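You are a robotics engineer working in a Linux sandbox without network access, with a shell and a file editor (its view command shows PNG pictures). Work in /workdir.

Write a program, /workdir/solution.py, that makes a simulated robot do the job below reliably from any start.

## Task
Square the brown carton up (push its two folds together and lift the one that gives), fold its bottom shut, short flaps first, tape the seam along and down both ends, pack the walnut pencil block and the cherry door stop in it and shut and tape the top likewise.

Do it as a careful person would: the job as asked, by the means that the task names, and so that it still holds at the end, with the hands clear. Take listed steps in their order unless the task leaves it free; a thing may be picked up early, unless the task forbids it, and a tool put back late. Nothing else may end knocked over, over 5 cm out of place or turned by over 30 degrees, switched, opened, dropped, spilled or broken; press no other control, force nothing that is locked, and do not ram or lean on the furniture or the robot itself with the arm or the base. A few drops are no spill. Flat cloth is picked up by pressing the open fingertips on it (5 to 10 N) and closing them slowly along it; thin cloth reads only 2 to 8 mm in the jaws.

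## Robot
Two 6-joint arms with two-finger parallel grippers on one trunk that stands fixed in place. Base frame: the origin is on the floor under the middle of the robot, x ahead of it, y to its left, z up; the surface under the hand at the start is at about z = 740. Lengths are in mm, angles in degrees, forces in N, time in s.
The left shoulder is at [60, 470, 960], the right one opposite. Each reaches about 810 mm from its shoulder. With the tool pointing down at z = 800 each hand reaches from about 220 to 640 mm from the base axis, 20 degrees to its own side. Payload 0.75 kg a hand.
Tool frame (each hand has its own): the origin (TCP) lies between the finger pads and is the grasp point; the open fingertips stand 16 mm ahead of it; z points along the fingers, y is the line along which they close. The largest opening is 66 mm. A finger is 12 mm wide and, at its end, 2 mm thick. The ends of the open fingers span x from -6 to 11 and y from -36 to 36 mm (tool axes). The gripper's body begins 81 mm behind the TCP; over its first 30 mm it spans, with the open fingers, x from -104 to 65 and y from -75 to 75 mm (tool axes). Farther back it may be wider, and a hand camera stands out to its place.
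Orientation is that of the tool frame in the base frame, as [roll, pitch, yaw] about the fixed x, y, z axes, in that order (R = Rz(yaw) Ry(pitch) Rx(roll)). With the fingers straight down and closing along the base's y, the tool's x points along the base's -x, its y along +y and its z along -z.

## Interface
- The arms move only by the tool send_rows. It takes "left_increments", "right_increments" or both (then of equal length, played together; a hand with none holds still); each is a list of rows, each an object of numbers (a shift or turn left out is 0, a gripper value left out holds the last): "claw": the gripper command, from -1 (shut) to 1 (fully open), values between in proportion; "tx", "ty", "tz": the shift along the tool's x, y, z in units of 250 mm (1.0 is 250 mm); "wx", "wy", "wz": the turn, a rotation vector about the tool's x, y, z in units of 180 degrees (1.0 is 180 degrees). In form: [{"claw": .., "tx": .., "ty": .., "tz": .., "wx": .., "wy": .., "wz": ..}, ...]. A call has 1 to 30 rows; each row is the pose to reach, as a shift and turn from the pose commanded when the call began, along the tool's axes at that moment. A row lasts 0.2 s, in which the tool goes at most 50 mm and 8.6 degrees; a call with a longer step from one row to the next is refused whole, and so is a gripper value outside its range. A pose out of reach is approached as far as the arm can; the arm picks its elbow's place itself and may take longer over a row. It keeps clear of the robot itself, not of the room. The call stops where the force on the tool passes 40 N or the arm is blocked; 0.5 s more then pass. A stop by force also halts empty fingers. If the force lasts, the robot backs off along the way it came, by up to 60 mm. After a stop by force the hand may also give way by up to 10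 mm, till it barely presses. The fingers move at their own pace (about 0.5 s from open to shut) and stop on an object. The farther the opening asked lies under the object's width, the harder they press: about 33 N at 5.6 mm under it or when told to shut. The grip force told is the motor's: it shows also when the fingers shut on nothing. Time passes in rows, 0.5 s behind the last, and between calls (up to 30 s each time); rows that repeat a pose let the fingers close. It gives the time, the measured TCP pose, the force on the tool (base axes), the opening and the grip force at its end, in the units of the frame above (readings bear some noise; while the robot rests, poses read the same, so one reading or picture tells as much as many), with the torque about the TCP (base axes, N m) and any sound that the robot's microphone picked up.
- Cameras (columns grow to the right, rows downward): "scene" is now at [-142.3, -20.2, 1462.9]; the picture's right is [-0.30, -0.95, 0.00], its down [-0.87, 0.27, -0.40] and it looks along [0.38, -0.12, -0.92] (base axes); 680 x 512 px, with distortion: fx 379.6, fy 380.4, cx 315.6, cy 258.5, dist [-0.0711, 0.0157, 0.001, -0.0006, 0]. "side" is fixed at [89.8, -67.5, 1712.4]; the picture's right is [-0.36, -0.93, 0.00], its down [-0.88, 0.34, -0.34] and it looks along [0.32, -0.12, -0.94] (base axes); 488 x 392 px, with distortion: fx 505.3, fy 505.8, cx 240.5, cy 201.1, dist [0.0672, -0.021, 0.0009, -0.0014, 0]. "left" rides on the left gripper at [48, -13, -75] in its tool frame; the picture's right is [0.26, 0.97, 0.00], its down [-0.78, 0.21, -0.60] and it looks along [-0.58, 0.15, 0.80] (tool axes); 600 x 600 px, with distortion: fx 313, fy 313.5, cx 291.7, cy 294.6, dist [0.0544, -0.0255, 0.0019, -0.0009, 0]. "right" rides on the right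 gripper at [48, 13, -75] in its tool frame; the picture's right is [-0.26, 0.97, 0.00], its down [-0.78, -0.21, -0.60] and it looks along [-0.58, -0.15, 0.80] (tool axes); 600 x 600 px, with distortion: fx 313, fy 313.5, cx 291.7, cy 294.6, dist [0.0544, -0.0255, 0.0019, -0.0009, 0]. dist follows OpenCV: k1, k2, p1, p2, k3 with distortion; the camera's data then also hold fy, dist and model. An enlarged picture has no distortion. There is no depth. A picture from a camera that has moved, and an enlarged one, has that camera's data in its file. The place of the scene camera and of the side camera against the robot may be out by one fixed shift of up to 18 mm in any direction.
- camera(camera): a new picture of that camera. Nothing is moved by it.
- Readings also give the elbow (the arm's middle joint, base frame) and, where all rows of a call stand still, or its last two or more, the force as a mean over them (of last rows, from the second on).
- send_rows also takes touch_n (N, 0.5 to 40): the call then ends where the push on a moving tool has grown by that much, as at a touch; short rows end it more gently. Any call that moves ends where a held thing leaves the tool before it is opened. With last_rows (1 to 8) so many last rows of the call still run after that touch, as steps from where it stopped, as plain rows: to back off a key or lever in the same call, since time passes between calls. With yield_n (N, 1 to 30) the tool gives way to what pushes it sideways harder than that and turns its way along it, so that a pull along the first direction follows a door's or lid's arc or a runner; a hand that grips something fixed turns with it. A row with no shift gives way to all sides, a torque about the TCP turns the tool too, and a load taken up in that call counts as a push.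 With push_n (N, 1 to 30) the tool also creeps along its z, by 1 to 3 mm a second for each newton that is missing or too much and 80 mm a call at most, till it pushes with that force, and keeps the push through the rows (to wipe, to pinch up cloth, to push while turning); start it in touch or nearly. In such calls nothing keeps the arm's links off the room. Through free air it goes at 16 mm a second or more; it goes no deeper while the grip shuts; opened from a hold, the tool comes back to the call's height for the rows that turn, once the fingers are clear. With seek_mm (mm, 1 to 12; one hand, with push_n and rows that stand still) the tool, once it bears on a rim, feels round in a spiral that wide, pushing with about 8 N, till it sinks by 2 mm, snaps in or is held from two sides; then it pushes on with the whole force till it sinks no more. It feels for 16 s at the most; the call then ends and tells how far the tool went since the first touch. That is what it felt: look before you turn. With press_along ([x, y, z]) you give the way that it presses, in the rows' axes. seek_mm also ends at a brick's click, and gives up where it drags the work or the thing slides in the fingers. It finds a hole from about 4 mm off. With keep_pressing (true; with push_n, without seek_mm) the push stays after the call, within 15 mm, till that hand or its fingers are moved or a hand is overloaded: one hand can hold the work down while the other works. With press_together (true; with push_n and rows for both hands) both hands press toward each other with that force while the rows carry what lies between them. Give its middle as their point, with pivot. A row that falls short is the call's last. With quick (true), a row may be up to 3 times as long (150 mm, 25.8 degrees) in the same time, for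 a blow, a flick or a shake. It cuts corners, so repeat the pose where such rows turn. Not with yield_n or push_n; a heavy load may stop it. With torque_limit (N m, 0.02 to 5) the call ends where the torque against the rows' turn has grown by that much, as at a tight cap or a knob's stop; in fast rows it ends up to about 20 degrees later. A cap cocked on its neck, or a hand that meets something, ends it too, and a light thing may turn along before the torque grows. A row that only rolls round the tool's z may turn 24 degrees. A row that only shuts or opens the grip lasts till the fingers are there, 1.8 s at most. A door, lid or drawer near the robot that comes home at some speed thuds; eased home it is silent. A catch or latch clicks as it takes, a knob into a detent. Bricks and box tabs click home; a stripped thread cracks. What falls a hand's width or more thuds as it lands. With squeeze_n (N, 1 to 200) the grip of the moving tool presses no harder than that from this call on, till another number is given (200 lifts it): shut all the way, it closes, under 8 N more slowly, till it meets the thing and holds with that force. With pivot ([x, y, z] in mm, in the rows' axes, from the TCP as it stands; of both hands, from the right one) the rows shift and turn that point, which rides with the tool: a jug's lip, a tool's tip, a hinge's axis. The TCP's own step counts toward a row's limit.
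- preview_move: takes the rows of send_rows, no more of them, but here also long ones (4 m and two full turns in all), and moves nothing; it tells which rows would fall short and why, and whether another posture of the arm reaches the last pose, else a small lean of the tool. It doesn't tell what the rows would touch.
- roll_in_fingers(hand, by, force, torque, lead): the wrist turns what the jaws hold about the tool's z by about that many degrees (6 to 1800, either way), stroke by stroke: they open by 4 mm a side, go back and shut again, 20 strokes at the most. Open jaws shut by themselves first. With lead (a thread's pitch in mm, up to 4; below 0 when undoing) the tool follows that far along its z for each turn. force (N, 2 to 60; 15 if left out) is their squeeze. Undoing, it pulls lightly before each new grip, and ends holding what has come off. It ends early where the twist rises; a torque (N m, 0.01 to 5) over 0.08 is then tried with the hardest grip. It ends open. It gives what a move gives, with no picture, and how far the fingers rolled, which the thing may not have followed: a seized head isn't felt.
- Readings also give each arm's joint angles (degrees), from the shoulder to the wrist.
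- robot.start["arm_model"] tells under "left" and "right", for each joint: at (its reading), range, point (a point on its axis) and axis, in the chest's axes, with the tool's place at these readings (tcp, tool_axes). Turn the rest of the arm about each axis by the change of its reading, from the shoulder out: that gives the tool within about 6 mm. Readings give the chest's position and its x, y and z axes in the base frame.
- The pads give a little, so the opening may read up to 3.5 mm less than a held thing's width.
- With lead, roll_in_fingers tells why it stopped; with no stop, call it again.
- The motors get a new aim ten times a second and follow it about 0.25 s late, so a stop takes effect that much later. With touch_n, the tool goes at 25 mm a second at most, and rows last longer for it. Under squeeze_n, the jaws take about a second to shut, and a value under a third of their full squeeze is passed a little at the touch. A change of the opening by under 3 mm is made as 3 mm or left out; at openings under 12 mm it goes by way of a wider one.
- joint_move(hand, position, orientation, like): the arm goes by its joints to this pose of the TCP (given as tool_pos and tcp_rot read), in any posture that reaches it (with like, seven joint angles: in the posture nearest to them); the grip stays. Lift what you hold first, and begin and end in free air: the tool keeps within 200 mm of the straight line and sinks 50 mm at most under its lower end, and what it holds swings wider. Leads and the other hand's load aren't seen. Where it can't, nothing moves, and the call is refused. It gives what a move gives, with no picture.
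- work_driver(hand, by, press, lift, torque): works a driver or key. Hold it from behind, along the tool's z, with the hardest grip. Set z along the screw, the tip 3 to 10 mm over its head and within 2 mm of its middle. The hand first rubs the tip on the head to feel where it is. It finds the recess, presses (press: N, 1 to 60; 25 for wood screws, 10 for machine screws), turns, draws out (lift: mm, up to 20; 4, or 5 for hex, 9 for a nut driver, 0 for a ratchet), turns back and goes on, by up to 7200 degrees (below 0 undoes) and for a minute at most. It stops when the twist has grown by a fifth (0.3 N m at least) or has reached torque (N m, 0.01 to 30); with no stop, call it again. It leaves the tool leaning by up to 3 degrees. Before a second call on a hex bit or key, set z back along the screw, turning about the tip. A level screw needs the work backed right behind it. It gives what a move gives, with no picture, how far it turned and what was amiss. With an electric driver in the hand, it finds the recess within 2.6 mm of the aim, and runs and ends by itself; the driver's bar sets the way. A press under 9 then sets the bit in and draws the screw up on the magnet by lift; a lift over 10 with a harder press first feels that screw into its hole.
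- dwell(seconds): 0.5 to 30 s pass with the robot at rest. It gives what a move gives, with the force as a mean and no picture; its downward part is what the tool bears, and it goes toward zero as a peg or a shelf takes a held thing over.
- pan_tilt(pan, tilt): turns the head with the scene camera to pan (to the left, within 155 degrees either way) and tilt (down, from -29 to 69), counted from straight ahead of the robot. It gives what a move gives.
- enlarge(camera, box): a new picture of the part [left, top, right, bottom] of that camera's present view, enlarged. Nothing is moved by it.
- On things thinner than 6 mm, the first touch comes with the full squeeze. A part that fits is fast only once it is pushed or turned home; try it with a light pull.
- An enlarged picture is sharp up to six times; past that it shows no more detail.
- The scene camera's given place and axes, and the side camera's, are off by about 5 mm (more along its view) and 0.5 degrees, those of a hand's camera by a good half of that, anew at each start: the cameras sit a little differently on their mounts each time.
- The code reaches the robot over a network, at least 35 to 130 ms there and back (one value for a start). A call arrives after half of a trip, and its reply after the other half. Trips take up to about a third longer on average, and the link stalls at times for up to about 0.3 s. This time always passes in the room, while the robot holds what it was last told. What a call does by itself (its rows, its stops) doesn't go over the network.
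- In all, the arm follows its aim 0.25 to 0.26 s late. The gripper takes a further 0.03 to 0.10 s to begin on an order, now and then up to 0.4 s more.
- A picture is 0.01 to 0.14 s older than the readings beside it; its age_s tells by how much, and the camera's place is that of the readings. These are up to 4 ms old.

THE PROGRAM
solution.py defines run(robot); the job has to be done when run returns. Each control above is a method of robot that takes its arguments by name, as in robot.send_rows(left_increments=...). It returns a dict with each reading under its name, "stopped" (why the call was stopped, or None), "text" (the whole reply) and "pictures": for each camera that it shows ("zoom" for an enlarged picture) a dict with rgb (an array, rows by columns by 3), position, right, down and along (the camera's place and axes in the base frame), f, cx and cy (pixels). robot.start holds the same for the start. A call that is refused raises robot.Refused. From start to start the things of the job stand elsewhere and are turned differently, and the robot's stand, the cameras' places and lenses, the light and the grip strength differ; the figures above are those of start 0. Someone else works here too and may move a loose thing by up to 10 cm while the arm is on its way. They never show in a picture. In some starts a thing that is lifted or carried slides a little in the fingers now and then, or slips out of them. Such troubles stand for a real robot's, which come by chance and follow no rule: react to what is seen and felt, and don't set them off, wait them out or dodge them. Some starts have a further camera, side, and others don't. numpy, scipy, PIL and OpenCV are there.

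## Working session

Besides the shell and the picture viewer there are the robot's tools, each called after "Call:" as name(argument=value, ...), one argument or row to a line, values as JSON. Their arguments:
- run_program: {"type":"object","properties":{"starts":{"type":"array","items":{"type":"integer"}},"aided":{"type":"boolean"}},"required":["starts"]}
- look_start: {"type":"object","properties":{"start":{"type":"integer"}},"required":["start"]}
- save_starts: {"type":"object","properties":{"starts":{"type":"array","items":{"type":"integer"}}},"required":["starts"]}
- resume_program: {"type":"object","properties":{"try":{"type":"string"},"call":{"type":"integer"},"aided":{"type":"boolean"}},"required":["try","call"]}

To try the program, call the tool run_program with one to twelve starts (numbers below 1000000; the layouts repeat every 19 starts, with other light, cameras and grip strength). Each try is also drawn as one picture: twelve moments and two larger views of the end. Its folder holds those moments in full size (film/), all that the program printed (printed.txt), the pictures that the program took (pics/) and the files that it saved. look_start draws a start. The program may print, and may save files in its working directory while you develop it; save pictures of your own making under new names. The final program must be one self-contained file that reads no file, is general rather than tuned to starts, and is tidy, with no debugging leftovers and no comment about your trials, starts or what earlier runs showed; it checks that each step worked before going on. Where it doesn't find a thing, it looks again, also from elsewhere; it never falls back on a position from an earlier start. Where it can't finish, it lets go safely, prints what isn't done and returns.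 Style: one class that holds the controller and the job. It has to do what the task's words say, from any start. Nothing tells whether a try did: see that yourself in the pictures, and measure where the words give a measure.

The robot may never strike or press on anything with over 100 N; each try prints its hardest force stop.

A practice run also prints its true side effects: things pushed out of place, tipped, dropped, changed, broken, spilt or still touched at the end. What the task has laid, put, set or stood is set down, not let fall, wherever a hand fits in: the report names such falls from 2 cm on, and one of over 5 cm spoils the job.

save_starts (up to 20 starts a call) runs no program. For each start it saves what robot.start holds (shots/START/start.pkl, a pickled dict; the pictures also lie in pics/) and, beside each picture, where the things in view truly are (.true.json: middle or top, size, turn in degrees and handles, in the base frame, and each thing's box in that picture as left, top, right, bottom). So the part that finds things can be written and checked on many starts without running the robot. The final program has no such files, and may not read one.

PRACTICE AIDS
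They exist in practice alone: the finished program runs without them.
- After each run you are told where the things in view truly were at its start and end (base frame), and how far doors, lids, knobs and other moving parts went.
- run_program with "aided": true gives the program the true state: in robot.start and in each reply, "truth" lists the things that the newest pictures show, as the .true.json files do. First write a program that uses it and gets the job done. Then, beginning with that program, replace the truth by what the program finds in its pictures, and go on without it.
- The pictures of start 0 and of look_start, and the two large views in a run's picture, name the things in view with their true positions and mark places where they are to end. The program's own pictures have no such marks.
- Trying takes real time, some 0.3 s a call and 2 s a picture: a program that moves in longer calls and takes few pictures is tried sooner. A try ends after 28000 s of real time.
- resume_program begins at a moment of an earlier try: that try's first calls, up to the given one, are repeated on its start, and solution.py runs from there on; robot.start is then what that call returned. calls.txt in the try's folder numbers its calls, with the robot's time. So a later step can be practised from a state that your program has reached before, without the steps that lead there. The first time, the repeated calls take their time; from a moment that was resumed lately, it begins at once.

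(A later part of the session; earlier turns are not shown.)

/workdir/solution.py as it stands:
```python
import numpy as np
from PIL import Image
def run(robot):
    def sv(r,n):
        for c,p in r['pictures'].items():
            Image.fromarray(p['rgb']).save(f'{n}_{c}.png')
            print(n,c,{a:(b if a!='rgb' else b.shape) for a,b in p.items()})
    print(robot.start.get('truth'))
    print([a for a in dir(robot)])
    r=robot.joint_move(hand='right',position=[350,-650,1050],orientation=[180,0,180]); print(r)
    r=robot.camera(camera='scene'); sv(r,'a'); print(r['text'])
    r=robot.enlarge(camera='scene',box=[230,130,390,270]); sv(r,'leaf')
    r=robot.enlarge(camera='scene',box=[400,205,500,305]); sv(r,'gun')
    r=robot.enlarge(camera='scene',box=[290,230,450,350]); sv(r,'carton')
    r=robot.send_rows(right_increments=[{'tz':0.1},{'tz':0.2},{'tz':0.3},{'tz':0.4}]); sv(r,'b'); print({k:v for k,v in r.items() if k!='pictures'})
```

Call:
run_program(
  starts=[4],
  aided=true,
)

```text
start 4: the program ran to its end; ended at 5 s after 6 calls; force stops 0; side effects: none; picture: runs/002_start4/film.png
truly, at the start (base frame, mm): brown carton middle [391.0, -243.0, 742.0], turned -88.0 degrees; walnut pencil block middle [467.0, 45.0, 759.0], turned -92.0 degrees; brown carton inside top [346.0, -245.0, 818.0], turned -88.0 degrees; cherry door stop middle [304.0, 158.0, 757.0], turned -165.0 degrees; brown carton back top flap middle [485.0, -390.0, 751.0], turned to 0.0 degrees (shut 90.0, open 0.0); brown carton back wall middle [396.0, -393.0, 751.0], turned to 178.0 degrees (shut 90.0, open 0.0); brown carton back bottom flap middle [308.0, -396.0, 751.0], turned to 0.0 degrees (shut 90.0, open 0.0); brown carton front top flap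 middle [480.0, -240.0, 742.0], turned to 0.0 degrees (shut 90.0, open 0.0); brown carton left top flap middle [475.0, -210.0, 748.0], turned to 0.0 degrees (shut 90.0, open 0.0); red tape gun middle [415.0, -580.0, 769.0], turned 0.0 degrees; brown carton left wall middle [390.0, -213.0, 748.0], turned to 2.0 degrees (shut 90.0, open 0.0); brown carton front bottom flap middle [302.0, -247.0, 742.0], turned to 0.0 degrees (shut 90.0, open 0.0); brown carton left bottom flap middle [305.0, -216.0, 748.0], turned to 0.0 degrees (shut 90.0, open 0.0); carton leaflet middle [695.0, -230.0, 873.0], turned -90.0 degrees; blue buffing cloth middle [601.0, 305.0, 758.0], its own corners [[492.0, 276.0, 741.0], [600.0, 302.0, 741.0], [721.0, 372.0, 741.0], [624.0, 241.0, 741.0]], 26% lying open; touch-up case right catch middle [663.0, 708.0, 605.0], turned to 0.0 degrees (shut 0.0, open 80.0)
truly, at the end (base frame, mm): brown carton middle [391.0, -243.0, 742.0], turned -88.0 degrees; walnut pencil block middle [467.0, 45.0, 759.0], turned -92.0 degrees; brown carton inside top [346.0, -245.0, 818.0], turned -88.0 degrees; cherry door stop middle [304.0, 158.0, 757.0], turned -165.0 degrees; red tape gun middle [415.0, -580.0, 769.0], turned 0.0 degrees; brown carton right bottom flap middle [313.0, -426.0, 744.0], turned to -0.0 degrees (shut 90.0, open 0.0); brown carton right wall middle [397.0, -423.0, 744.0], turned to 2.0 degrees (shut 90.0, open 0.0); brown carton back bottom flap middle [308.0, -396.0, 751.0], turned to 0.0 degrees (shut 90.0, open 0.0); brown carton back wall middle [396.0, -393.0, 751.0], turned to 178.0 degrees (shut 90.0, open 0.0); brown carton back top flap middle [485.0, -390.0, 751.0], turned to 0.0 degrees (shut 90.0, open 0.0); blue buffing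 cloth middle [601.0, 305.0, 758.0], its own corners [[492.0, 276.0, 741.0], [600.0, 302.0, 741.0], [721.0, 372.0, 741.0], [624.0, 241.0, 741.0]], 26% lying open; touch-up case right catch middle [663.0, 708.0, 605.0], turned to 0.0 degrees (shut 0.0, open 80.0)
truly, parts that move: brown carton back top flap turns from 90 (shut) to 0 (open) degrees: 0 at the start, 0 to 0 on the way, 0 at the end; brown carton back wall turns from 90 (shut) to 0 (open) degrees: 178 at the start, 178 to 178 on the way, 178 at the end; brown carton back bottom flap turns from 90 (shut) to 0 (open) degrees: 0 at the start, 0 to 0 on the way, 0 at the end; brown carton front top flap turns from 90 (shut) to 0 (open) degrees: 0 at the start, 0 to 0 on the way, 0 at the end; brown carton left top flap turns from 90 (shut) to 0 (open) degrees: 0 at the start, 0 to 0 on the way, 0 at the end; brown carton left wall turns from 90 (shut) to 0 (open) degrees: 2 at the start, 2 to 2 on the way, 2 at the end; brown carton front bottom flap turns from 90 (shut) to 0 (open) degrees: 0 at the start, 0 to 0 on the way, 0 at the end; brown carton left bottom flap turns from 90 (shut) to 0 (open) degrees: 0 at the start, 0 to 0 on the way, 0 at the end
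': 65.9, 'right_finger_force': 0.1, 'right_joint angles': [-31.8, 0.5, 0.0, 111.1, -0.1, 68.7, -31.7], 'right_elbow': [113.0, -503.0, 1258.8], "right joints allow a turn about the tool's z of": [200.0, -140.0], 'chest position': [0.0, -0.0, 959.9], 'chest axes': [[1.0, 0.0, 0.0], [0.0, 1.0, 0.0], [0.0, 0.0, 1.0]], 'head pan, tilt': [-14.8, 47.7], 'truth': [{'name': 'brown carton', 'centre': [391.0, -243.0, 742.0], 'size': [210.0, 101.0, 4.0], 'yaw': -88.0, 'tilt': 0, 'foot_top_z': [740.0, 743.0]}, {'name': 'walnut pencil block', 'centre': [467.0, 45.0, 759.0], 'size': [110.0, 44.0, 38.0], 'yaw': -92.0, 'tilt': 0, 'foot_top_z': [740.0, 778.0]}, {'name': 'brown carton inside', 'top': [346.0, -245.0, 818.0], 'size': [198.0, 138.0], 'yaw': -88.0}, {'name': 'cherry door stop', 'centre': [304.0, 158.0, 757.0], 'size': [120.0, 38.0, 34.0], 'yaw': -165.0, 'tilt': 0, 'foot_top_z': [740.0, 774.0]}, {'name': 'red tape gun', 'centre': [415.0, -580.0, 769.0], 'size': [307.0, 125.0, 58.0], 'yaw': 0.0, 'tilt': 0, 'foot_top_z': [740.0, 798.0], 'handles': [[321.0, -597.0, 769.0]]}, {'name': 'brown carton right bottom flap', 'centre': [313.0, -426.0, 744.0], 'handles': [[282.0, -403.0, 744.0]], 'moves': 'turns', 'axis': [-0.04, 1.0, -0.03], 'pivot': [351.0, -425.0, 744.0], 'now': -0.0, 'shut_open': [90.0, 0.0]}, {'name': 'brown carton back bottom flap', 'centre': [308.0, -396.0, 751.0], 'handles': [[279.0, -431.0, 751.0]], 'moves': 'turns', 'axis': [0.04, -1.0, 0.0], 'pivot': [346.0, -395.0, 751.0], 'now': 0.0, 'shut_open': [90.0, 0.0]}, {'name': 'brown carton back wall', 'centre': [396.0, -393.0, 751.0], 'moves': 'turns', 'axis': [-1.0, -0.04, 0.0], 'pivot': [400.0, -498.0, 749.0], 'now': 178.0, 'shut_open': [90.0, 0.0]}, {'name': 'brown carton back top flap', 'centre': [485.0, -390.0, 751.0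], 'handles': [[515.0, -389.0, 751.0]], 'moves': 'turns', 'axis': [-0.04, 1.0, 0.0], 'pivot': [447.0, -391.0, 751.0], 'now': 0.0, 'shut_open': [90.0, 0.0]}, {'name': 'blue buffing cloth', 'centre': [601.0, 305.0, 758.0], 'corners': [[721.0, 372.0, 741.0], [465.0, 301.0, 741.0], [482.0, 280.0, 760.0], [745.0, 289.0, 741.0]], 'top_z': 801.0, 'own_corners': [[492.0, 276.0, 741.0], [600.0, 302.0, 741.0], [721.0, 372.0, 741.0], [624.0, 241.0, 741.0]], 'lies_open': 0.26}, {'name': 'touch-up case right catch', 'centre': [663.0, 708.0, 605.0], 'handles': [[656.0, 708.0, 620.0]], 'moves': 'turns', 'axis': [0.02, -1.0, 0.0], 'pivot': [663.0, 708.0, 578.0], 'now': 0.0, 'shut_open': [0.0, 80.0]}]}
```

```bash
cd /workdir; ls -R runs/002_start4 | head -60; cut -c1-900 runs/002_start4/printed.txt; cat runs/002_start4/calls.txt
```

```text
runs/002_start4:
a_scene.png
calls.txt
carton_zoom.png
film
film.png
gun_zoom.png
leaf_zoom.png
pics
printed.txt
solution.py

runs/002_start4/film:
00_0s.png
01_0s.png
02_0s.png
03_2s.png
04_2s.png
05_2s.png
06_2s.png
07_2s.png
08_2s.png
09_5s.png
10_5s.png
11_5s.png

runs/002_start4/pics:
000_left.json
000_left.png
000_right.json
000_right.png
000_scene.json
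000_scene.png
000_side.json
000_side.png
002_scene.json
002_scene.png
003_zoom.json
003_zoom.png
004_zoom.json
004_zoom.png
005_zoom.json
005_zoom.png
[{'name': 'brown carton', 'centre': [391.0, -243.0, 742.0], 'size': [210.0, 101.0, 4.0], 'yaw': -88.0, 'tilt': 0, 'foot_top_z': [740.0, 743.0]}, {'name': 'walnut pencil block', 'centre': [467.0, 45.0, 759.0], 'size': [110.0, 44.0, 38.0], 'yaw': -92.0, 'tilt': 0, 'foot_top_z': [740.0, 778.0]}, {'name': 'brown carton inside', 'top': [346.0, -245.0, 818.0], 'size': [198.0, 138.0], 'yaw': -88.0}, {'name': 'cherry door stop', 'centre': [304.0, 158.0, 757.0], 'size': [120.0, 38.0, 34.0], 'yaw': -165.0, 'tilt': 0, 'foot_top_z': [740.0, 774.0]}, {'name': 'brown carton back top flap', 'centre': [485.0, -390.0, 751.0], 'handles': [[515.0, -389.0, 751.0]], 'moves': 'turns', 'axis': [-0.04, 1.0, 0.0], 'pivot': [447.0, -391.0, 751.0], 'now': 0.0, 'shut_open': [90.0, 0.0]}, {'name': 'brown carton back wall', 'centre': [396.0, -393.0, 751.0], 'moves': 'turns', 'axis': [-1.0, -0.04, 0.0], 'pivot': [400.
['Refused', '__class__', '__delattr__', '__dict__', '__dir__', '__doc__', '__eq__', '__firstlineno__', '__format__', '__ge__', '__getattr__', '__getattribute__', '__getstate__', '__gt__', '__hash__', '__init__', '__init_subclass__', '__le__', '__lt__', '__module__', '__ne__', '__new__', '__reduce__', '__reduce_ex__', '__repr__', '__setattr__', '__sizeof__', '__static_attributes__', '__str__', '__subclasshook__', '__weakref__', '_answer', '_n', 'start']
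{'stopped': None, 'text': 'clock: 1.7\nleft_tool_pos: [389.0, 617.2, 937.4]\nleft_tcp_rot: [-179.3, -1.5, -180.0]\nleft_ft_force: [0.9, 0.0, 0.9]\nleft_moment: [0.03, 0.02, 0.02]\nleft_gripper_width: 65.9\nleft_finger_force: 0.1\nleft_joint angles: [-24.1, 5.7, 0.0, 106.9, 0.0, 69.0, -24.2]\nleft_elbow: [141.1, 506.0, 1252.9]\nright_tool_pos: [352.6, -651.7, 1042.4]\nright_tcp_rot: [179.6, -0.8, 179.9]\nright_ft_force: [3.0, -2.1, 1.1]\nright_moment: [-0.04, -0.05, 0.01]\nright_gripper_width: 65.9\nright_finger_force: 0.0\nright_joint angles: [-31.8, -2.2, 0.0, 96.0, -0.1, 87.1, -31.7]\nright_elbow: [100.9, -495.0, 1262.0]\nchest position: [0.0, -0.0, 959.9]\nchest axes: [[1.0, -0.0001, 0.0], [0.0001, 1.0, 0.0], [0.0, 0.0, 1.0]]\nhead pan, tilt: [-14.8, 47.7]', 'clock': 1.7, 'left_tool_pos': [389.0, 617.2, 937.4], 'left_tcp_rot': [-179.3, -1.5, -180.0], 'left_ft_force': [0.9, 0.0, 0.9], 
a scene {'position': array([-116.5,  -24. , 1489.4]), 'right': array([-0.256 , -0.9667,  0.    ]), 'down': array([-0.7145,  0.1892, -0.6736]), 'along': array([ 0.6511, -0.1724, -0.7391]), 'f': 312.0, 'cx': 315.6, 'cy': 258.5, 'fy': 312.7, 'dist': array([-0.0711,  0.0157,  0.001 , -0.0006,  0.    ]), 'model': 'radial', 'age_s': 0.025, 'rgb': (512, 680, 3)}
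taken
leaf zoom {'position': array([-116.5,  -24. , 1489.4]), 'right': array([-0.2559, -0.9667,  0.    ]), 'down': array([-0.7145,  0.1892, -0.6736]), 'along': array([ 0.6512, -0.1724, -0.7391]), 'f': 1126.8, 'cx': 360.5, 'cy': 471.7, 'age_s': 0.036, 'rgb': (513, 680, 3)}
gun zoom {'position': array([-116.5,  -24. , 1489.4]), 'right': array([-0.2559, -0.9667,  0.    ]), 'down': array([-0.7145,  0.1892, -0.6736]), 'along': array([ 0.6512, -0.1724, -0.7391]), 'f': 1562.9, 'cx': -347.4, 'cy': 275.3, 'age_s': 0.033, 'rgb': (513, 680, 3)}
carton zoom {'position': array([-116.5,  -24. , 1489.4]), 'right': array([-0.2559, -0.9667,  0.    ]), 'down': array([-0.7145,  0.1892, -0.6736]), 'along': array([ 0.6512, -0.1724, -0.7391]), 'f': 1303.9, 'cx': 107.4, 'cy': 122.7, 'age_s': 0.037, 'rgb': (513, 680, 3)}
{'stopped': None, 'text': "clock: 4.5\nleft_tool_pos: [389.0, 617.3, 937.4]\nleft_tcp_rot: [-179.3, -1.4, -180.0]\nleft_ft_force: [-0.3, 0.2, 0.3]\nleft_moment: [0.02, 0.06, 0.01]\nleft_gripper_width: 65.9\nleft_finger_force: 0.0\nleft_joint angles: [-24.2, 5.7, 0.0, 106.9, 0.0, 69.0, -24.2]\nleft_elbow: [141.1, 506.0, 1252.9]\nright_tool_pos: [348.9, -649.7, 949.2]\nright_tcp_rot: [179.9, -0.3, 179.9]\nright_ft_force: [0.7, 0.8, 1.8]\nright_moment: [0.04, 0.08, 0.0]\nright_gripper_width: 65.9\nright_finger_force: 0.1\nright_joint angles: [-31.8, 0.5, 0.0, 111.1, -0.1, 68.7, -31.7]\nright_elbow: [113.0, -503.0, 1258.8]\nright joints allow a turn about the tool's z of: [200.0, -140.0]\nchest position: [0.0, -0.0, 959.9]\nchest axes: [[1.0, 0.0, 0.0], [0.0, 1.0, 0.0], [0.0, 0.0, 1.0]]\nhead pan, tilt: [-14.8, 47.7]", 'clock': 4.5, 'left_tool_pos': [389.0, 617.3, 937.4], 'left_tcp_rot': [-1
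1 1.7 s joint_move
2 1.8 s camera
3 2.1 s enlarge
4 2.4 s enlarge
5 2.8 s enlarge
6 4.5 s send_rows
```

View /workdir/runs/002_start4/leaf_zoom.png

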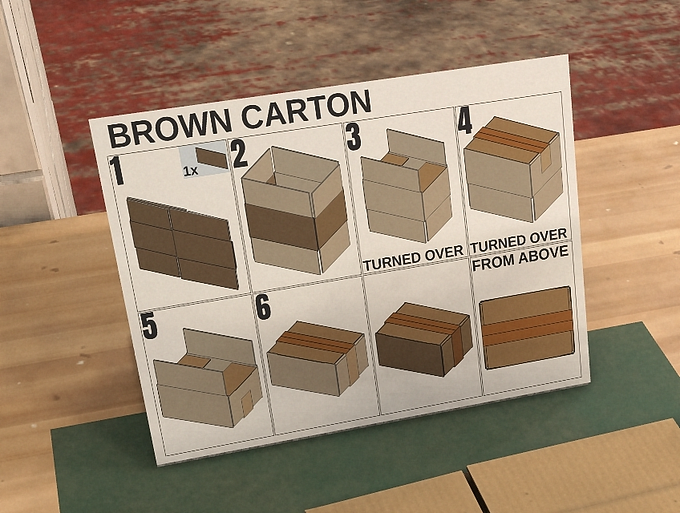

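View /workdir/runs/002_start4/gun_zoom.png

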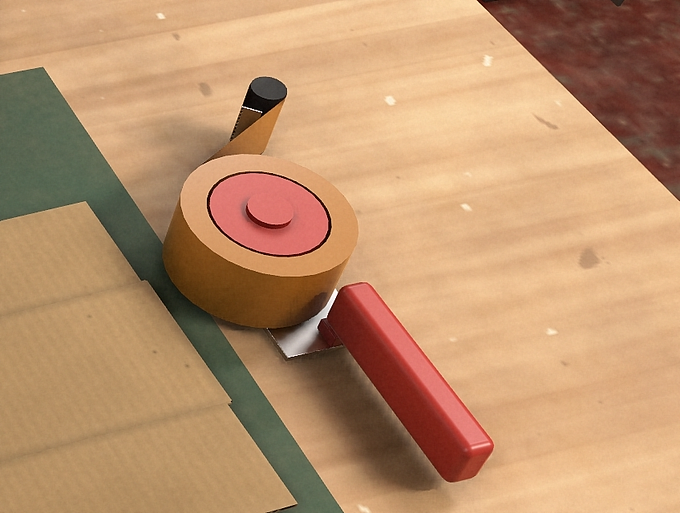

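View /workdir/runs/002_start4/carton_zoom.png

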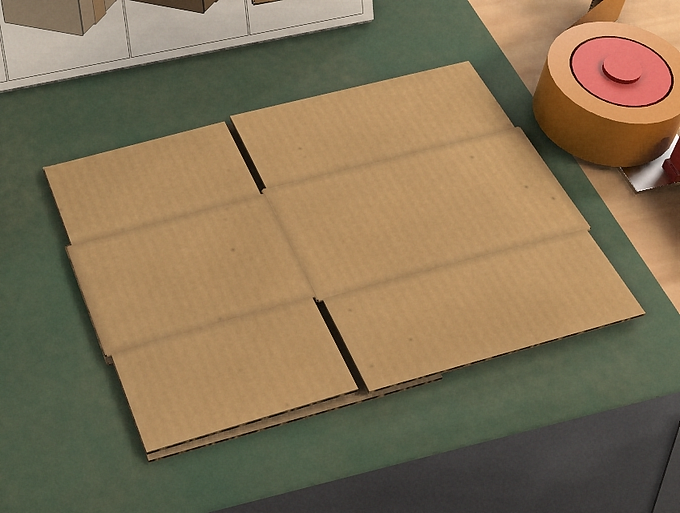

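View /workdir/runs/002_start4/film.png

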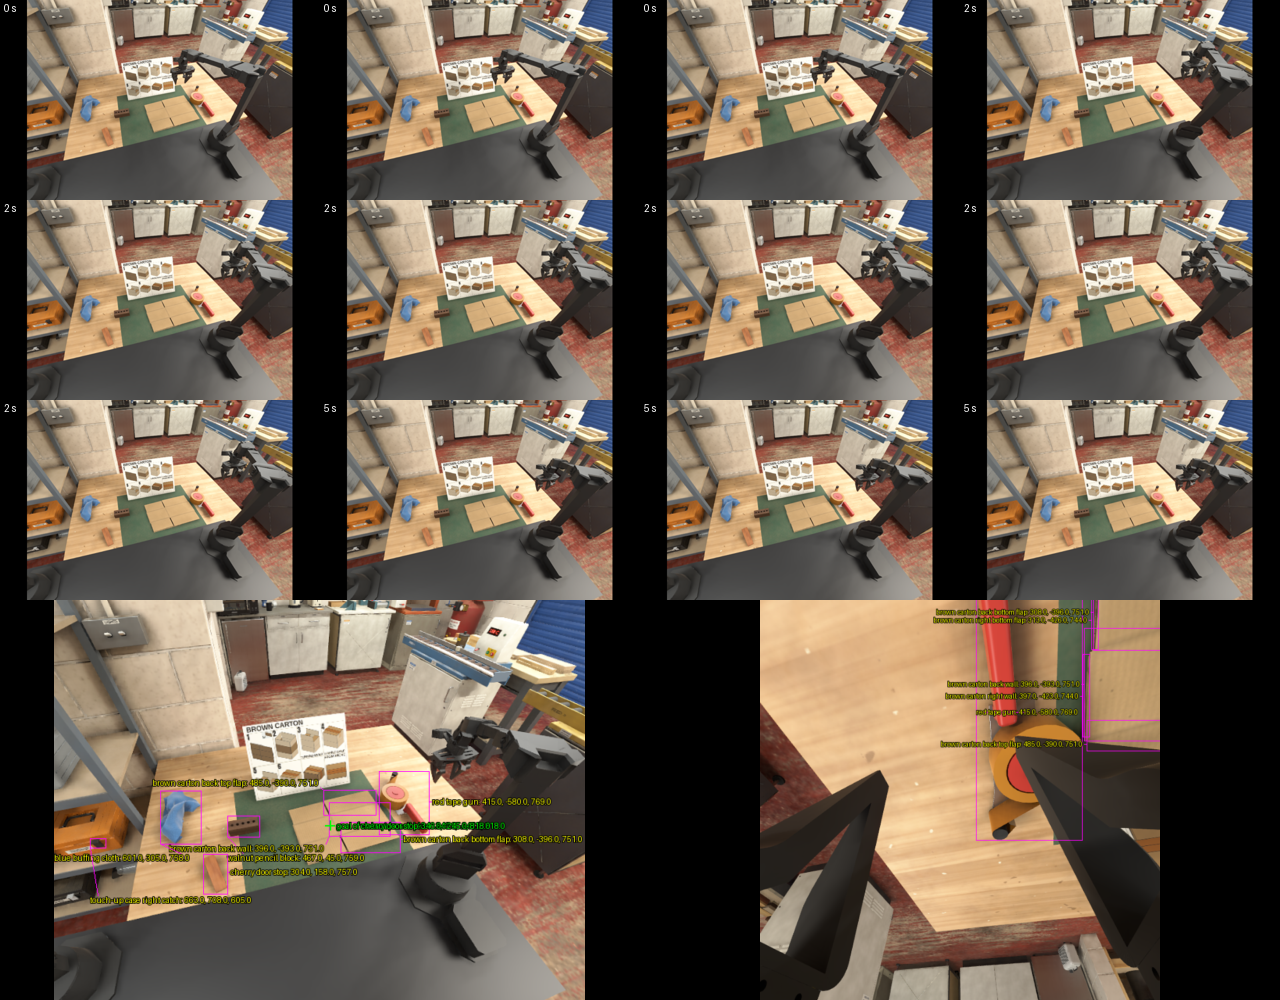

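```bash
mkdir -p /workdir/dev; cd /workdir/dev; cat > core.py <<'EOF'
import math, json, pickle
import numpy as np
import cv2
from PIL import Image
from scipy.spatial.transform import Rotation as Rot, Slerp

def unit(v):
    v=np.asarray(v,float); return v/np.linalg.norm(v)
def rpy2R(a): return Rot.from_euler('xyz',a,degrees=True).as_matrix()
def R2rpy(R): return Rot.from_matrix(R).as_euler('xyz',degrees=True)
def rot(axis,deg): return Rot.from_rotvec(unit(axis)*math.radians(deg)).as_matrix()
def frame(z,y=None,x=None):
    z=unit(z)
    if y is not None:
        y=np.asarray(y,float); y=unit(y-z*(y@z)); x=np.cross(y,z)
    else:
        x=np.asarray(x,float); x=unit(x-z*(x@z)); y=np.cross(z,x)
    return np.column_stack([x,y,z])
DOWN=frame([0,0,-1],[0,1,0])
UP=np.array([0,0,1.])
np.set_printoptions(precision=1,suppress=True,linewidth=200)

class Dev:
    def __init__(s,robot):
        s.robot=robot; s.r=robot.start; s.truth={}
        s.cmd={}
        s.note(robot.start)
        for h in('left','right'): s.cmd[h]=s.pose(h)
        s.n=0
    def note(s,r):
        if 'left_tool_pos' in r: s.r=r
        for o in r.get('truth',[]) or []: s.truth[o['name']]=o
        return r
    def pose(s,h): return np.array(s.r[h+'_tool_pos'],float),rpy2R(s.r[h+'_tcp_rot'])
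    def jm(s,h,p,R,**k):
        r=s.note(s.robot.joint_move(hand=h,position=[float(v) for v in p],orientation=[float(v) for v in R2rpy(R)],**k))
        s.cmd[h]=(np.array(p,float),R)
        if r['stopped']: print('JM stop',r['stopped']); s.cmd[h]=s.pose(h)
        return r
    def play(s,left=None,right=None,claw=None,**k):
        """left/right: lists of (p,R[,claw]) absolute rows"""
        paths={h:v for h,v in(('left',left),('right',right)) if v}
        n=max(len(v) for v in paths.values())
        for h in paths: paths[h]=list(paths[h])+[paths[h][-1]]*(n-len(paths[h]))
        for i in range(0,n,30):
            a={}
            for h,v in paths.items():
                p0,R0=s.cmd[h]; rows=[]
                for q in v[i:i+30]:
                    t=R0.T@(q[0]-p0)/250; w=Rot.from_matrix(R0.T@q[1]).as_rotvec()/math.pi
                    row=dict(tx=t[0],ty=t[1],tz=t[2],wx=w[0],wy=w[1],wz=w[2])
                    if len(q)>2 and q[2] is not None: row['claw']=q[2]
                    rows.append({a_:float(b) for a_,b in row.items()})
                a[h+'_increments']=rows
            r=s.note(s.robot.send_rows(**a,**k))
            if r['stopped']:
                print('STOP',r['stopped'])
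                for h in paths: s.cmd[h]=s.pose(h)
                return r
            for h,v in paths.items(): s.cmd[h]=(np.array(v[min(i+29,n-1)][0],float),v[min(i+29,n-1)][1])
        return r
    def line(s,a,b,v=35,w=7.5,n=None):
        d=np.linalg.norm(np.asarray(b[0])-a[0]); rv=Rot.from_matrix(a[1].T@b[1]).as_rotvec()
        n=n or max(1,math.ceil(d/v),math.ceil(math.degrees(np.linalg.norm(rv))/w))
        return [(a[0]+(np.asarray(b[0])-a[0])*t,a[1]@Rot.from_rotvec(rv*t).as_matrix()) for t in np.arange(1,n+1)/n]
    def path(s,h,pts,v=35,w=7.5):
        out=[];a=s.cmd[h]
        for b in pts:
            if not isinstance(b,tuple): b=(b,a[1])
            b=(np.array(b[0],float),b[1])
            out+=s.line(a,b,v,w); a=b
        return out
    def go(s,h,*pts,v=35,w=7.5,claw=None,**k):
        P=[q+(claw,) for q in s.path(h,pts,v,w)]
        return s.play(**{h:P},**k)
    def go2(s,L,Rr,v=35,w=7.5,claw=None,**k):
        if not isinstance(L,tuple): L=(L,s.cmd['left'][1])
        if not isinstance(Rr,tuple): Rr=(Rr,s.cmd['right'][1])
        n=max(len(s.line(s.cmd['left'],L,v,w)),len(s.line(s.cmd['right'],Rr,v,w)))
        return s.play(left=[q+(claw,) for q in s.line(s.cmd['left'],L,n=n)],right=[q+(claw,) for q in s.line(s.cmd['right'],Rr,n=n)],**k)
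    def grip(s,h,c,n=3,**k):
        return s.play(**{h:[s.cmd[h]+(c,)]*n},**k)
    def pic(s,cam,name=None,box=None):
        r=s.robot.camera(camera=cam) if box is None else s.robot.enlarge(camera=cam,box=[int(b) for b in box])
        s.note(r)
        p=list(r['pictures'].values())[0]
        if name:
            Image.fromarray(p['rgb']).save(name+'.png')
            json.dump(dict({k:(v.tolist() if hasattr(v,'tolist') else v) for k,v in p.items() if k!='rgb'},truth=r.get('truth'),read={k:v for k,v in s.r.items() if k.startswith(('left_','right_'))}),open(name+'.json','w'))
        return p
    def show(s,tag='',hands=('left','right')):
        for h in hands:
            p,R=s.pose(h)
            print(tag,h[0],'t',s.r['clock'],'p',p,'dp',p-s.cmd[h][0],'dR',np.degrees(Rot.from_matrix(R@s.cmd[h][1].T).as_rotvec()),'F',s.r[h+'_ft_force'],'w',s.r[h+'_gripper_width'],'q',np.array(s.r[h+'_joint angles'])[[0,1,3,4,5,6]])
    def project(s,p,X):
        d=np.asarray(X,float)-p['position']; z=d@p['along']
        return np.array([p['cx']+p['f']*(d@p['right'])/z,p['cy']+p['f']*(d@p['down'])/z])
    def zoom(s,cam,X,half,name):
        p=s.pic(cam); u=s.project(p,X); H,W=p['rgb'].shape[:2]
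        hh=half*H/W
        u[0]=np.clip(u[0],half,W-half);u[1]=np.clip(u[1],hh,H-hh)
        return s.pic(cam,name,[u[0]-half,u[1]-hh,u[0]+half,u[1]+hh])
EOF
cat > mk.sh <<'EOF'
#!/bin/bash
cd /workdir/dev; cat core.py "$@" > ../solution.py; python3 -c "import ast;ast.parse(open('/workdir/solution.py').read())"
EOF
chmod +x mk.sh
cat > mont.py <<'EOF'
import sys
from PIL import Image, ImageDraw
def mont(files,out='/tmp/m.png',cols=3,w=660):
    ims=[Image.open(f).convert('RGB') for f in files]
    ims=[i.resize((w,int(i.height*w/i.width)),Image.LANCZOS) for i in ims]
    h=max(i.height for i in ims); rows=(len(ims)+cols-1)//cols
    W=Image.new('RGB',(w*min(cols,len(ims)),h*rows))
    for k,i in enumerate(ims):
        ImageDraw.Draw(i).text((4,4),files[k].split('/')[-1],fill=(255,255,0))
        W.paste(i,((k%cols)*w,(k//cols)*h))
    W.save(out)
if __name__=='__main__':
    mont(sys.argv[3:],cols=int(sys.argv[1]),w=int(sys.argv[2]))
EOF
cat > e1.py <<'EOF'
def run(robot):
    d=Dev(robot)
    g=np.array(d.truth['red tape gun']['centre'])
    h='right'
    def look(eye,target,name,up=(0,0,1),half=150):
        # hand pose so that the hand camera at eye looks at target
        Rc=np.column_stack([[-0.26,0.97,0],[-0.78,-0.21,-0.6],[-0.58,-0.15,0.8]]); U,_,V=np.linalg.svd(Rc); Rc=U@V
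        a=unit(np.array(target)-eye)
        W=frame(a,y=up)
        R=W@Rc.T; p=np.array(eye)-R@np.array([48,13,-75.])
        try:
            d.jm(h,p,R); d.show(name,[h]); d.zoom(h,target,half,name)
        except robot.Refused as e: print(name,e)
    d.jm(h,[420,-560,950],DOWN)
    print(robot.preview_move(right_increments=[{'tz':0.1},{'tx':-3.0}]))
    head=g+[110,0,0]
    look(head+[-10,0,190],head,'g_top',up=(1,0,0),half=130)
    look(g+[0,0,260],g,'g_all',up=(1,0,0),half=220)
    look(head+[0,170,130],head,'g_left',up=(0,0,1),half=110)
    look(head+[0,-170,130],head,'g_right',up=(0,0,1),half=110)
    look(head+[110,110,170],head,'g_front',up=(0,0,1),half=110)
    look(g+[-40,-200,130],g+[-30,0,0],'g_right2',up=(0,0,1),half=180)
EOF
./mk.sh e1.py
```

```text
(no output)
```

Call:
run_program(
  starts=[14],
  aided=true,
)

```text
start 14: the program ran to its end; ended at 23 s after 20 calls; force stops 0; side effects: none; picture: runs/003_start14/film.png
truly, at the start (base frame, mm): brown carton middle [345.0, -130.0, 742.0], turned -90.0 degrees; walnut pencil block middle [415.0, 200.0, 759.0], turned -90.0 degrees; brown carton inside top [300.0, -130.0, 818.0], turned -90.0 degrees; cherry door stop middle [293.0, 263.0, 757.0], turned 162.0 degrees; brown carton back wall middle [345.0, -280.0, 751.0], turned to 178.0 degrees (shut 90.0, open 0.0); brown carton left wall middle [345.0, -100.0, 748.0], turned to 2.0 degrees (shut 90.0, open 0.0); brown carton back top flap middle [434.0, -280.0, 751.0], turned to 0.0 degrees (shut 90.0, open 0.0); brown carton front top flap middle [434.0, -130.0, 742.0], turned to 0.0 degrees (shut 90.0, open 0.0); brown carton left top flap middle [430.0, -100.0, 748.0], turned to 0.0 degrees (shut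 90.0, open 0.0); brown carton back bottom flap middle [256.0, -280.0, 751.0], turned to 0.0 degrees (shut 90.0, open 0.0); brown carton front bottom flap middle [256.0, -130.0, 742.0], turned to 0.0 degrees (shut 90.0, open 0.0); brown carton left bottom flap middle [260.0, -100.0, 748.0], turned to 0.0 degrees (shut 90.0, open 0.0); carton leaflet middle [645.0, -130.0, 873.0], turned -90.0 degrees; red tape gun middle [365.0, -480.0, 769.0], turned 0.0 degrees; blue buffing cloth middle [551.0, 405.0, 758.0], its own corners [[442.0, 376.0, 741.0], [550.0, 402.0, 741.0], [671.0, 472.0, 741.0], [574.0, 341.0, 741.0]], 26% lying open
truly, at the end (base frame, mm): brown carton middle [345.0, -130.0, 742.0], turned -90.0 degrees; walnut pencil block middle [415.0, 200.0, 759.0], turned -90.0 degrees; brown carton inside top [300.0, -130.0, 818.0], turned -90.0 degrees; cherry door stop middle [293.0, 263.0, 757.0], turned 162.0 degrees; red tape gun middle [365.0, -480.0, 769.0], turned 0.0 degrees; brown carton right wall middle [345.0, -310.0, 744.0], turned to 2.0 degrees (shut 90.0, open 0.0); brown carton right bottom flap middle [260.0, -310.0, 744.0], turned to -0.0 degrees (shut 90.0, open 0.0); brown carton left wall middle [345.0, -100.0, 748.0], turned to 2.0 degrees (shut 90.0, open 0.0); brown carton left bottom flap middle [260.0, -100.0, 748.0], turned to 0.0 degrees (shut 90.0, open 0.0); brown carton back wall middle [345.0, -280.0, 751.0], turned to 178.0 degrees (shut 90.0, open 0.0); brown carton left top flap middle [430.0, -100.0, 748.0], turned to 0.0 degrees (shut 90.0, open 0.0); brown carton back bottom flap middle [256.0, -280.0, 751.0], turned to 0.0 degrees (shut 90.0, open 0.0); brown carton back top flap middle [434.0, -280.0, 751.0],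 turned to 0.0 degrees (shut 90.0, open 0.0); brown carton front bottom flap middle [256.0, -130.0, 742.0], turned to 0.0 degrees (shut 90.0, open 0.0); brown carton front top flap middle [434.0, -130.0, 742.0], turned to 0.0 degrees (shut 90.0, open 0.0); carton leaflet middle [645.0, -130.0, 873.0], turned -90.0 degrees
truly, parts that move: brown carton back wall turns from 90 (shut) to 0 (open) degrees: 178 at the start, 178 to 178 on the way, 178 at the end; brown carton left wall turns from 90 (shut) to 0 (open) degrees: 2 at the start, 2 to 2 on the way, 2 at the end; brown carton back top flap turns from 90 (shut) to 0 (open) degrees: 0 at the start, 0 to 0 on the way, 0 at the end; brown carton front top flap turns from 90 (shut) to 0 (open) degrees: 0 at the start, 0 to 0 on the way, 0 at the end; brown carton left top flap turns from 90 (shut) to 0 (open) degrees: 0 at the start, 0 to 0 on the way, 0 at the end; brown carton back bottom flap turns from 90 (shut) to 0 (open) degrees: 0 at the start, 0 to 0 on the way, 0 at the end; brown carton front bottom flap turns from 90 (shut) to 0 (open) degrees: 0 at the start, 0 to 0 on the way, 0 at the end; brown carton left bottom flap turns from 90 (shut) to 0 (open) degrees: 0 at the start, 0 to 0 on the way, 0 at the end
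 'shut_open': [90.0, 0.0]}, {'name': 'brown carton left top flap', 'centre': [430.0, -100.0, 748.0], 'handles': [[460.0, -100.0, 748.0]], 'moves': 'turns', 'axis': [0.0, 1.0, -0.03], 'pivot': [392.0, -100.0, 748.0], 'now': 0.0, 'shut_open': [90.0, 0.0]}, {'name': 'brown carton back wall', 'centre': [345.0, -280.0, 751.0], 'moves': 'turns', 'axis': [-1.0, 0.0, 0.0], 'pivot': [345.0, -385.0, 749.0], 'now': 178.0, 'shut_open': [90.0, 0.0]}, {'name': 'brown carton front bottom flap', 'centre': [256.0, -130.0, 742.0], 'handles': [[226.0, -96.0, 742.0]], 'moves': 'turns', 'axis': [0.0, 1.0, 0.0], 'pivot': [294.0, -130.0, 742.0], 'now': 0.0, 'shut_open': [90.0, 0.0]}, {'name': 'brown carton front top flap', 'centre': [434.0, -130.0, 742.0], 'handles': [[464.0, -130.0, 742.0]], 'moves': 'turns', 'axis': [0.0, -1.0, 0.0], 'pivot': [396.0, -130.0, 742.0], 'now': 0.0, 'shut_open': [90.0, 0.0]}, {'name': 'brown carton back bottom flap', 'centre': [256.0, -280.0, 751.0], 'handles': [[226.0, -314.0, 751.0]], 'moves': 'turns', 'axis': [0.0, -1.0, 0.0], 'pivot': [294.0, -280.0, 751.0], 'now': 0.0, 'shut_open': [90.0, 0.0]}, {'name': 'carton leaflet', 'centre': [645.0, -130.0, 873.0], 'size': [420.0, 193.0, 265.0], 'yaw': -90.0, 'tilt': 0, 'foot_top_z': [740.0, 1005.0]}, {'name': 'blue buffing cloth', 'centre': [551.0, 405.0, 758.0], 'corners': [[671.0, 472.0, 741.0], [415.0, 401.0, 741.0], [432.0, 380.0, 760.0], [695.0, 389.0, 741.0]], 'top_z': 801.0, 'own_corners': [[442.0, 376.0, 741.0], [550.0, 402.0, 741.0], [671.0, 472.0, 741.0], [574.0, 341.0, 741.0]], 'lies_open': 0.26}], 'pictures': {}}
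g_top r t 3.6 p [ 460.7 -480.1  864.3] dp [-4.1  0.3 -4.7] dR [-0.1  0.5 -0.1] F [-4.2, 0.3, -0.3] w 66.0 q [ -1.1  40.1  73.8  -0.7 100.3 -15.8]
g_all r t 5.6 p [ 361.1 -479.4  930.4] dp [ 1.1  1.  -8.7] dR [-0.3  1.2 -0.2] F [3.1, 1.5, -0.5] w 66.0 q [ -1.2  19.5  97.3  -1.  101.2 -15.8]
g_left r t 8.6 p [ 469.1 -379.8  835.4] dp [-5.5 -1.4 -5.1] dR [-0.1  1.2  0.3] F [-2.8, -1.2, 1.4] w 66.0 q [ 19.3  27.6  97.1 -16.4  62.9 102.4]
g_right r t 13.0 p [ 470.9 -579.4  835.1] dp [-4.5  2.2 -5.4] dR [ 0.1  0.9 -0.3] F [-2.7, 0.9, 0.4] w 66.0 q [ -21.7   28.6   95.3   16.2   63.7 -134.5]
g_front r t 17.8 p [ 539.9 -411.2  862.2] dp [-4.5 -1.2 -7.2] dR [-0.2  1.1  0. ] F [-5.0, 0.4, -0.6] w 66.0 q [  8.3  35.7  75.4  -3.4  74.7 129.3]
g_right2 r t 22.8 p [ 326.9 -605.8  839. ] dp [-2.1  1.7 -6.9] dR [1.  1.2 0. ] F [3.3, -1.0, -1.4] w 66.0 q [ -37.9   13.3  121.9   19.3   59.6 -151.8]
```

```bash
cd /workdir/runs/003_start14; head -1 printed.txt | cut -c1-600; python3 ../../dev/mont.py 3 600 g_top.png g_all.png g_left.png g_right.png g_front.png g_right2.png
```

```text
{'stopped': None, 'text': 'right hand would fall short: row 2 (row 2: the arm is stretched; short by 534.0 mm and 0.0 degrees; no clear posture reaches the last pose from here)', 'right hand would fall short': 'row 2 (row 2: the arm is stretched; short by 534.0 mm and 0.0 degrees; no clear posture reaches the last pose from here)', 'truth': [{'name': 'brown carton', 'centre': [345.0, -130.0, 742.0], 'size': [210.0, 101.0, 4.0], 'yaw': -90.0, 'tilt': 0, 'foot_top_z': [740.0, 743.0]}, {'name': 'walnut pencil block', 'centre': [415.0, 200.0, 759.0], 'size': [110.0, 44.0, 38.0], 'yaw': -90.0, 'til
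```

View /tmp/m.png

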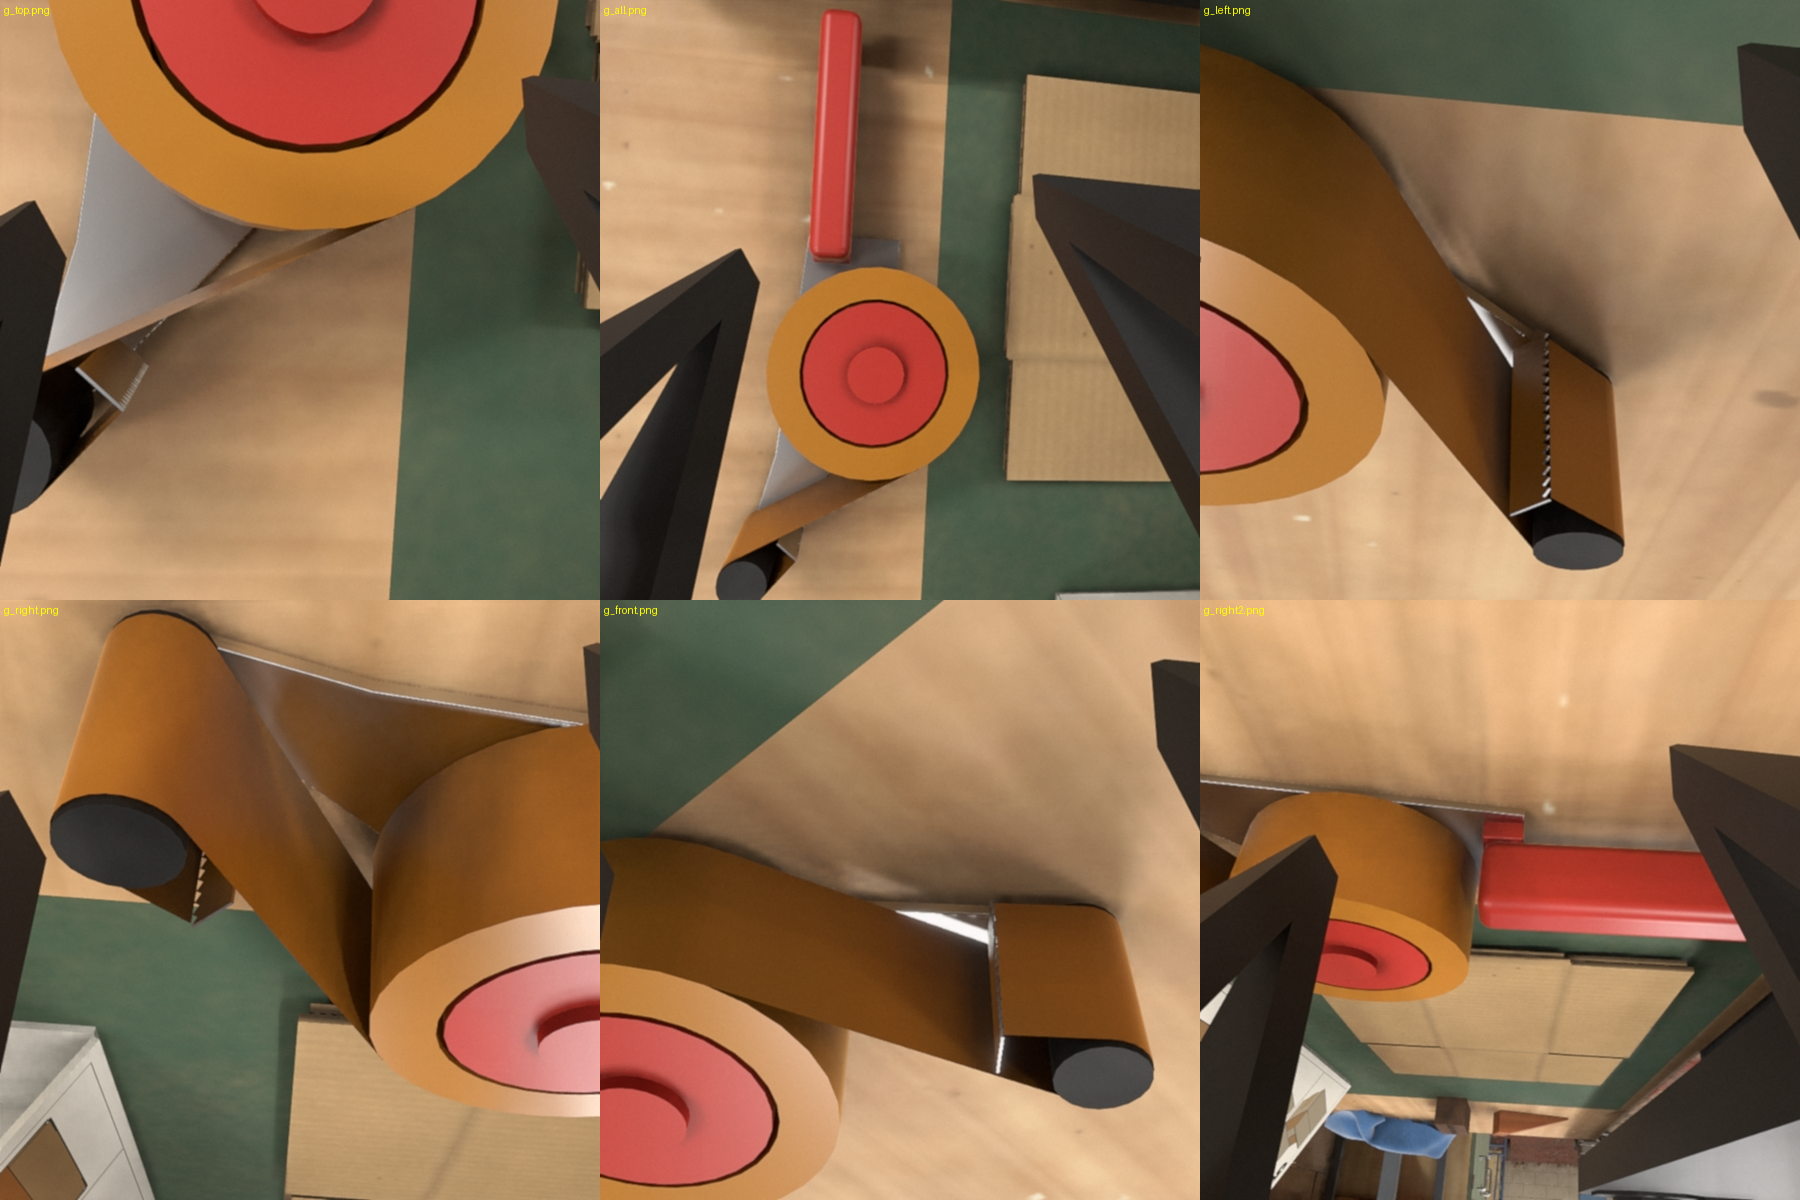

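```bash
cd /workdir/dev; cat > rect.py <<'EOF'
import numpy as np, cv2, pickle, json
from PIL import Image
def proj(p,X):
    d=np.asarray(X,float)-np.array(p['position']); z=d@np.array(p['along'])
    x=d@np.array(p['right'])/z; y=d@np.array(p['down'])/z
    if 'dist' in p:
        k1,k2,p1,p2,k3=p['dist']; r=x*x+y*y; g=1+k1*r+k2*r*r+k3*r**3
        x,y=x*g+2*p1*x*y+p2*(r+2*x*x), y*g+p1*(r+2*y*y)+2*p2*x*y
    return np.stack([p['cx']+p['f']*x,p['cy']+p.get('fy',p['f'])*y],-1)
def top(p,z,x0=100,x1=900,y0=-800,y1=600,s=2.5):
    X,Y=np.meshgrid(np.arange(x1,x0,-s),np.arange(y1,y0,-s),indexing='ij')
    u=proj(p,np.stack([X,Y,np.full_like(X,z)],-1)).astype(np.float32)
    return cv2.remap(p['rgb'],u[...,0],u[...,1],cv2.INTER_LINEAR)
if __name__=='__main__':
    ims=[]
    for i in range(19):
        s=pickle.load(open(f'../shots/{i}/start.pkl','rb'))
        im=top(s['pictures']['scene'],740,s=2.8).copy()
        for x in (200,400,600): cv2.line(im,(0,int((900-x)/2.8)),(600,int((900-x)/2.8)),(0,255,255),1)
        for y in (-400,0,400): cv2.line(im,(int((600-y)/2.8),0),(int((600-y)/2.8),400),(0,255,255),1)
        cv2.putText(im,str(i),(5,20),0,0.7,(255,255,0),2); ims.append(im)
    ims.append(top(pickle.load(open(f'../shots/0/start.pkl','rb'))['pictures']['scene'],833,s=2.8))
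    Image.fromarray(np.vstack([np.hstack(ims[k*4:k*4+4]) for k in range(5)])).save('/tmp/m.png')
EOF
python3 rect.py
```

```text
(no output)
```

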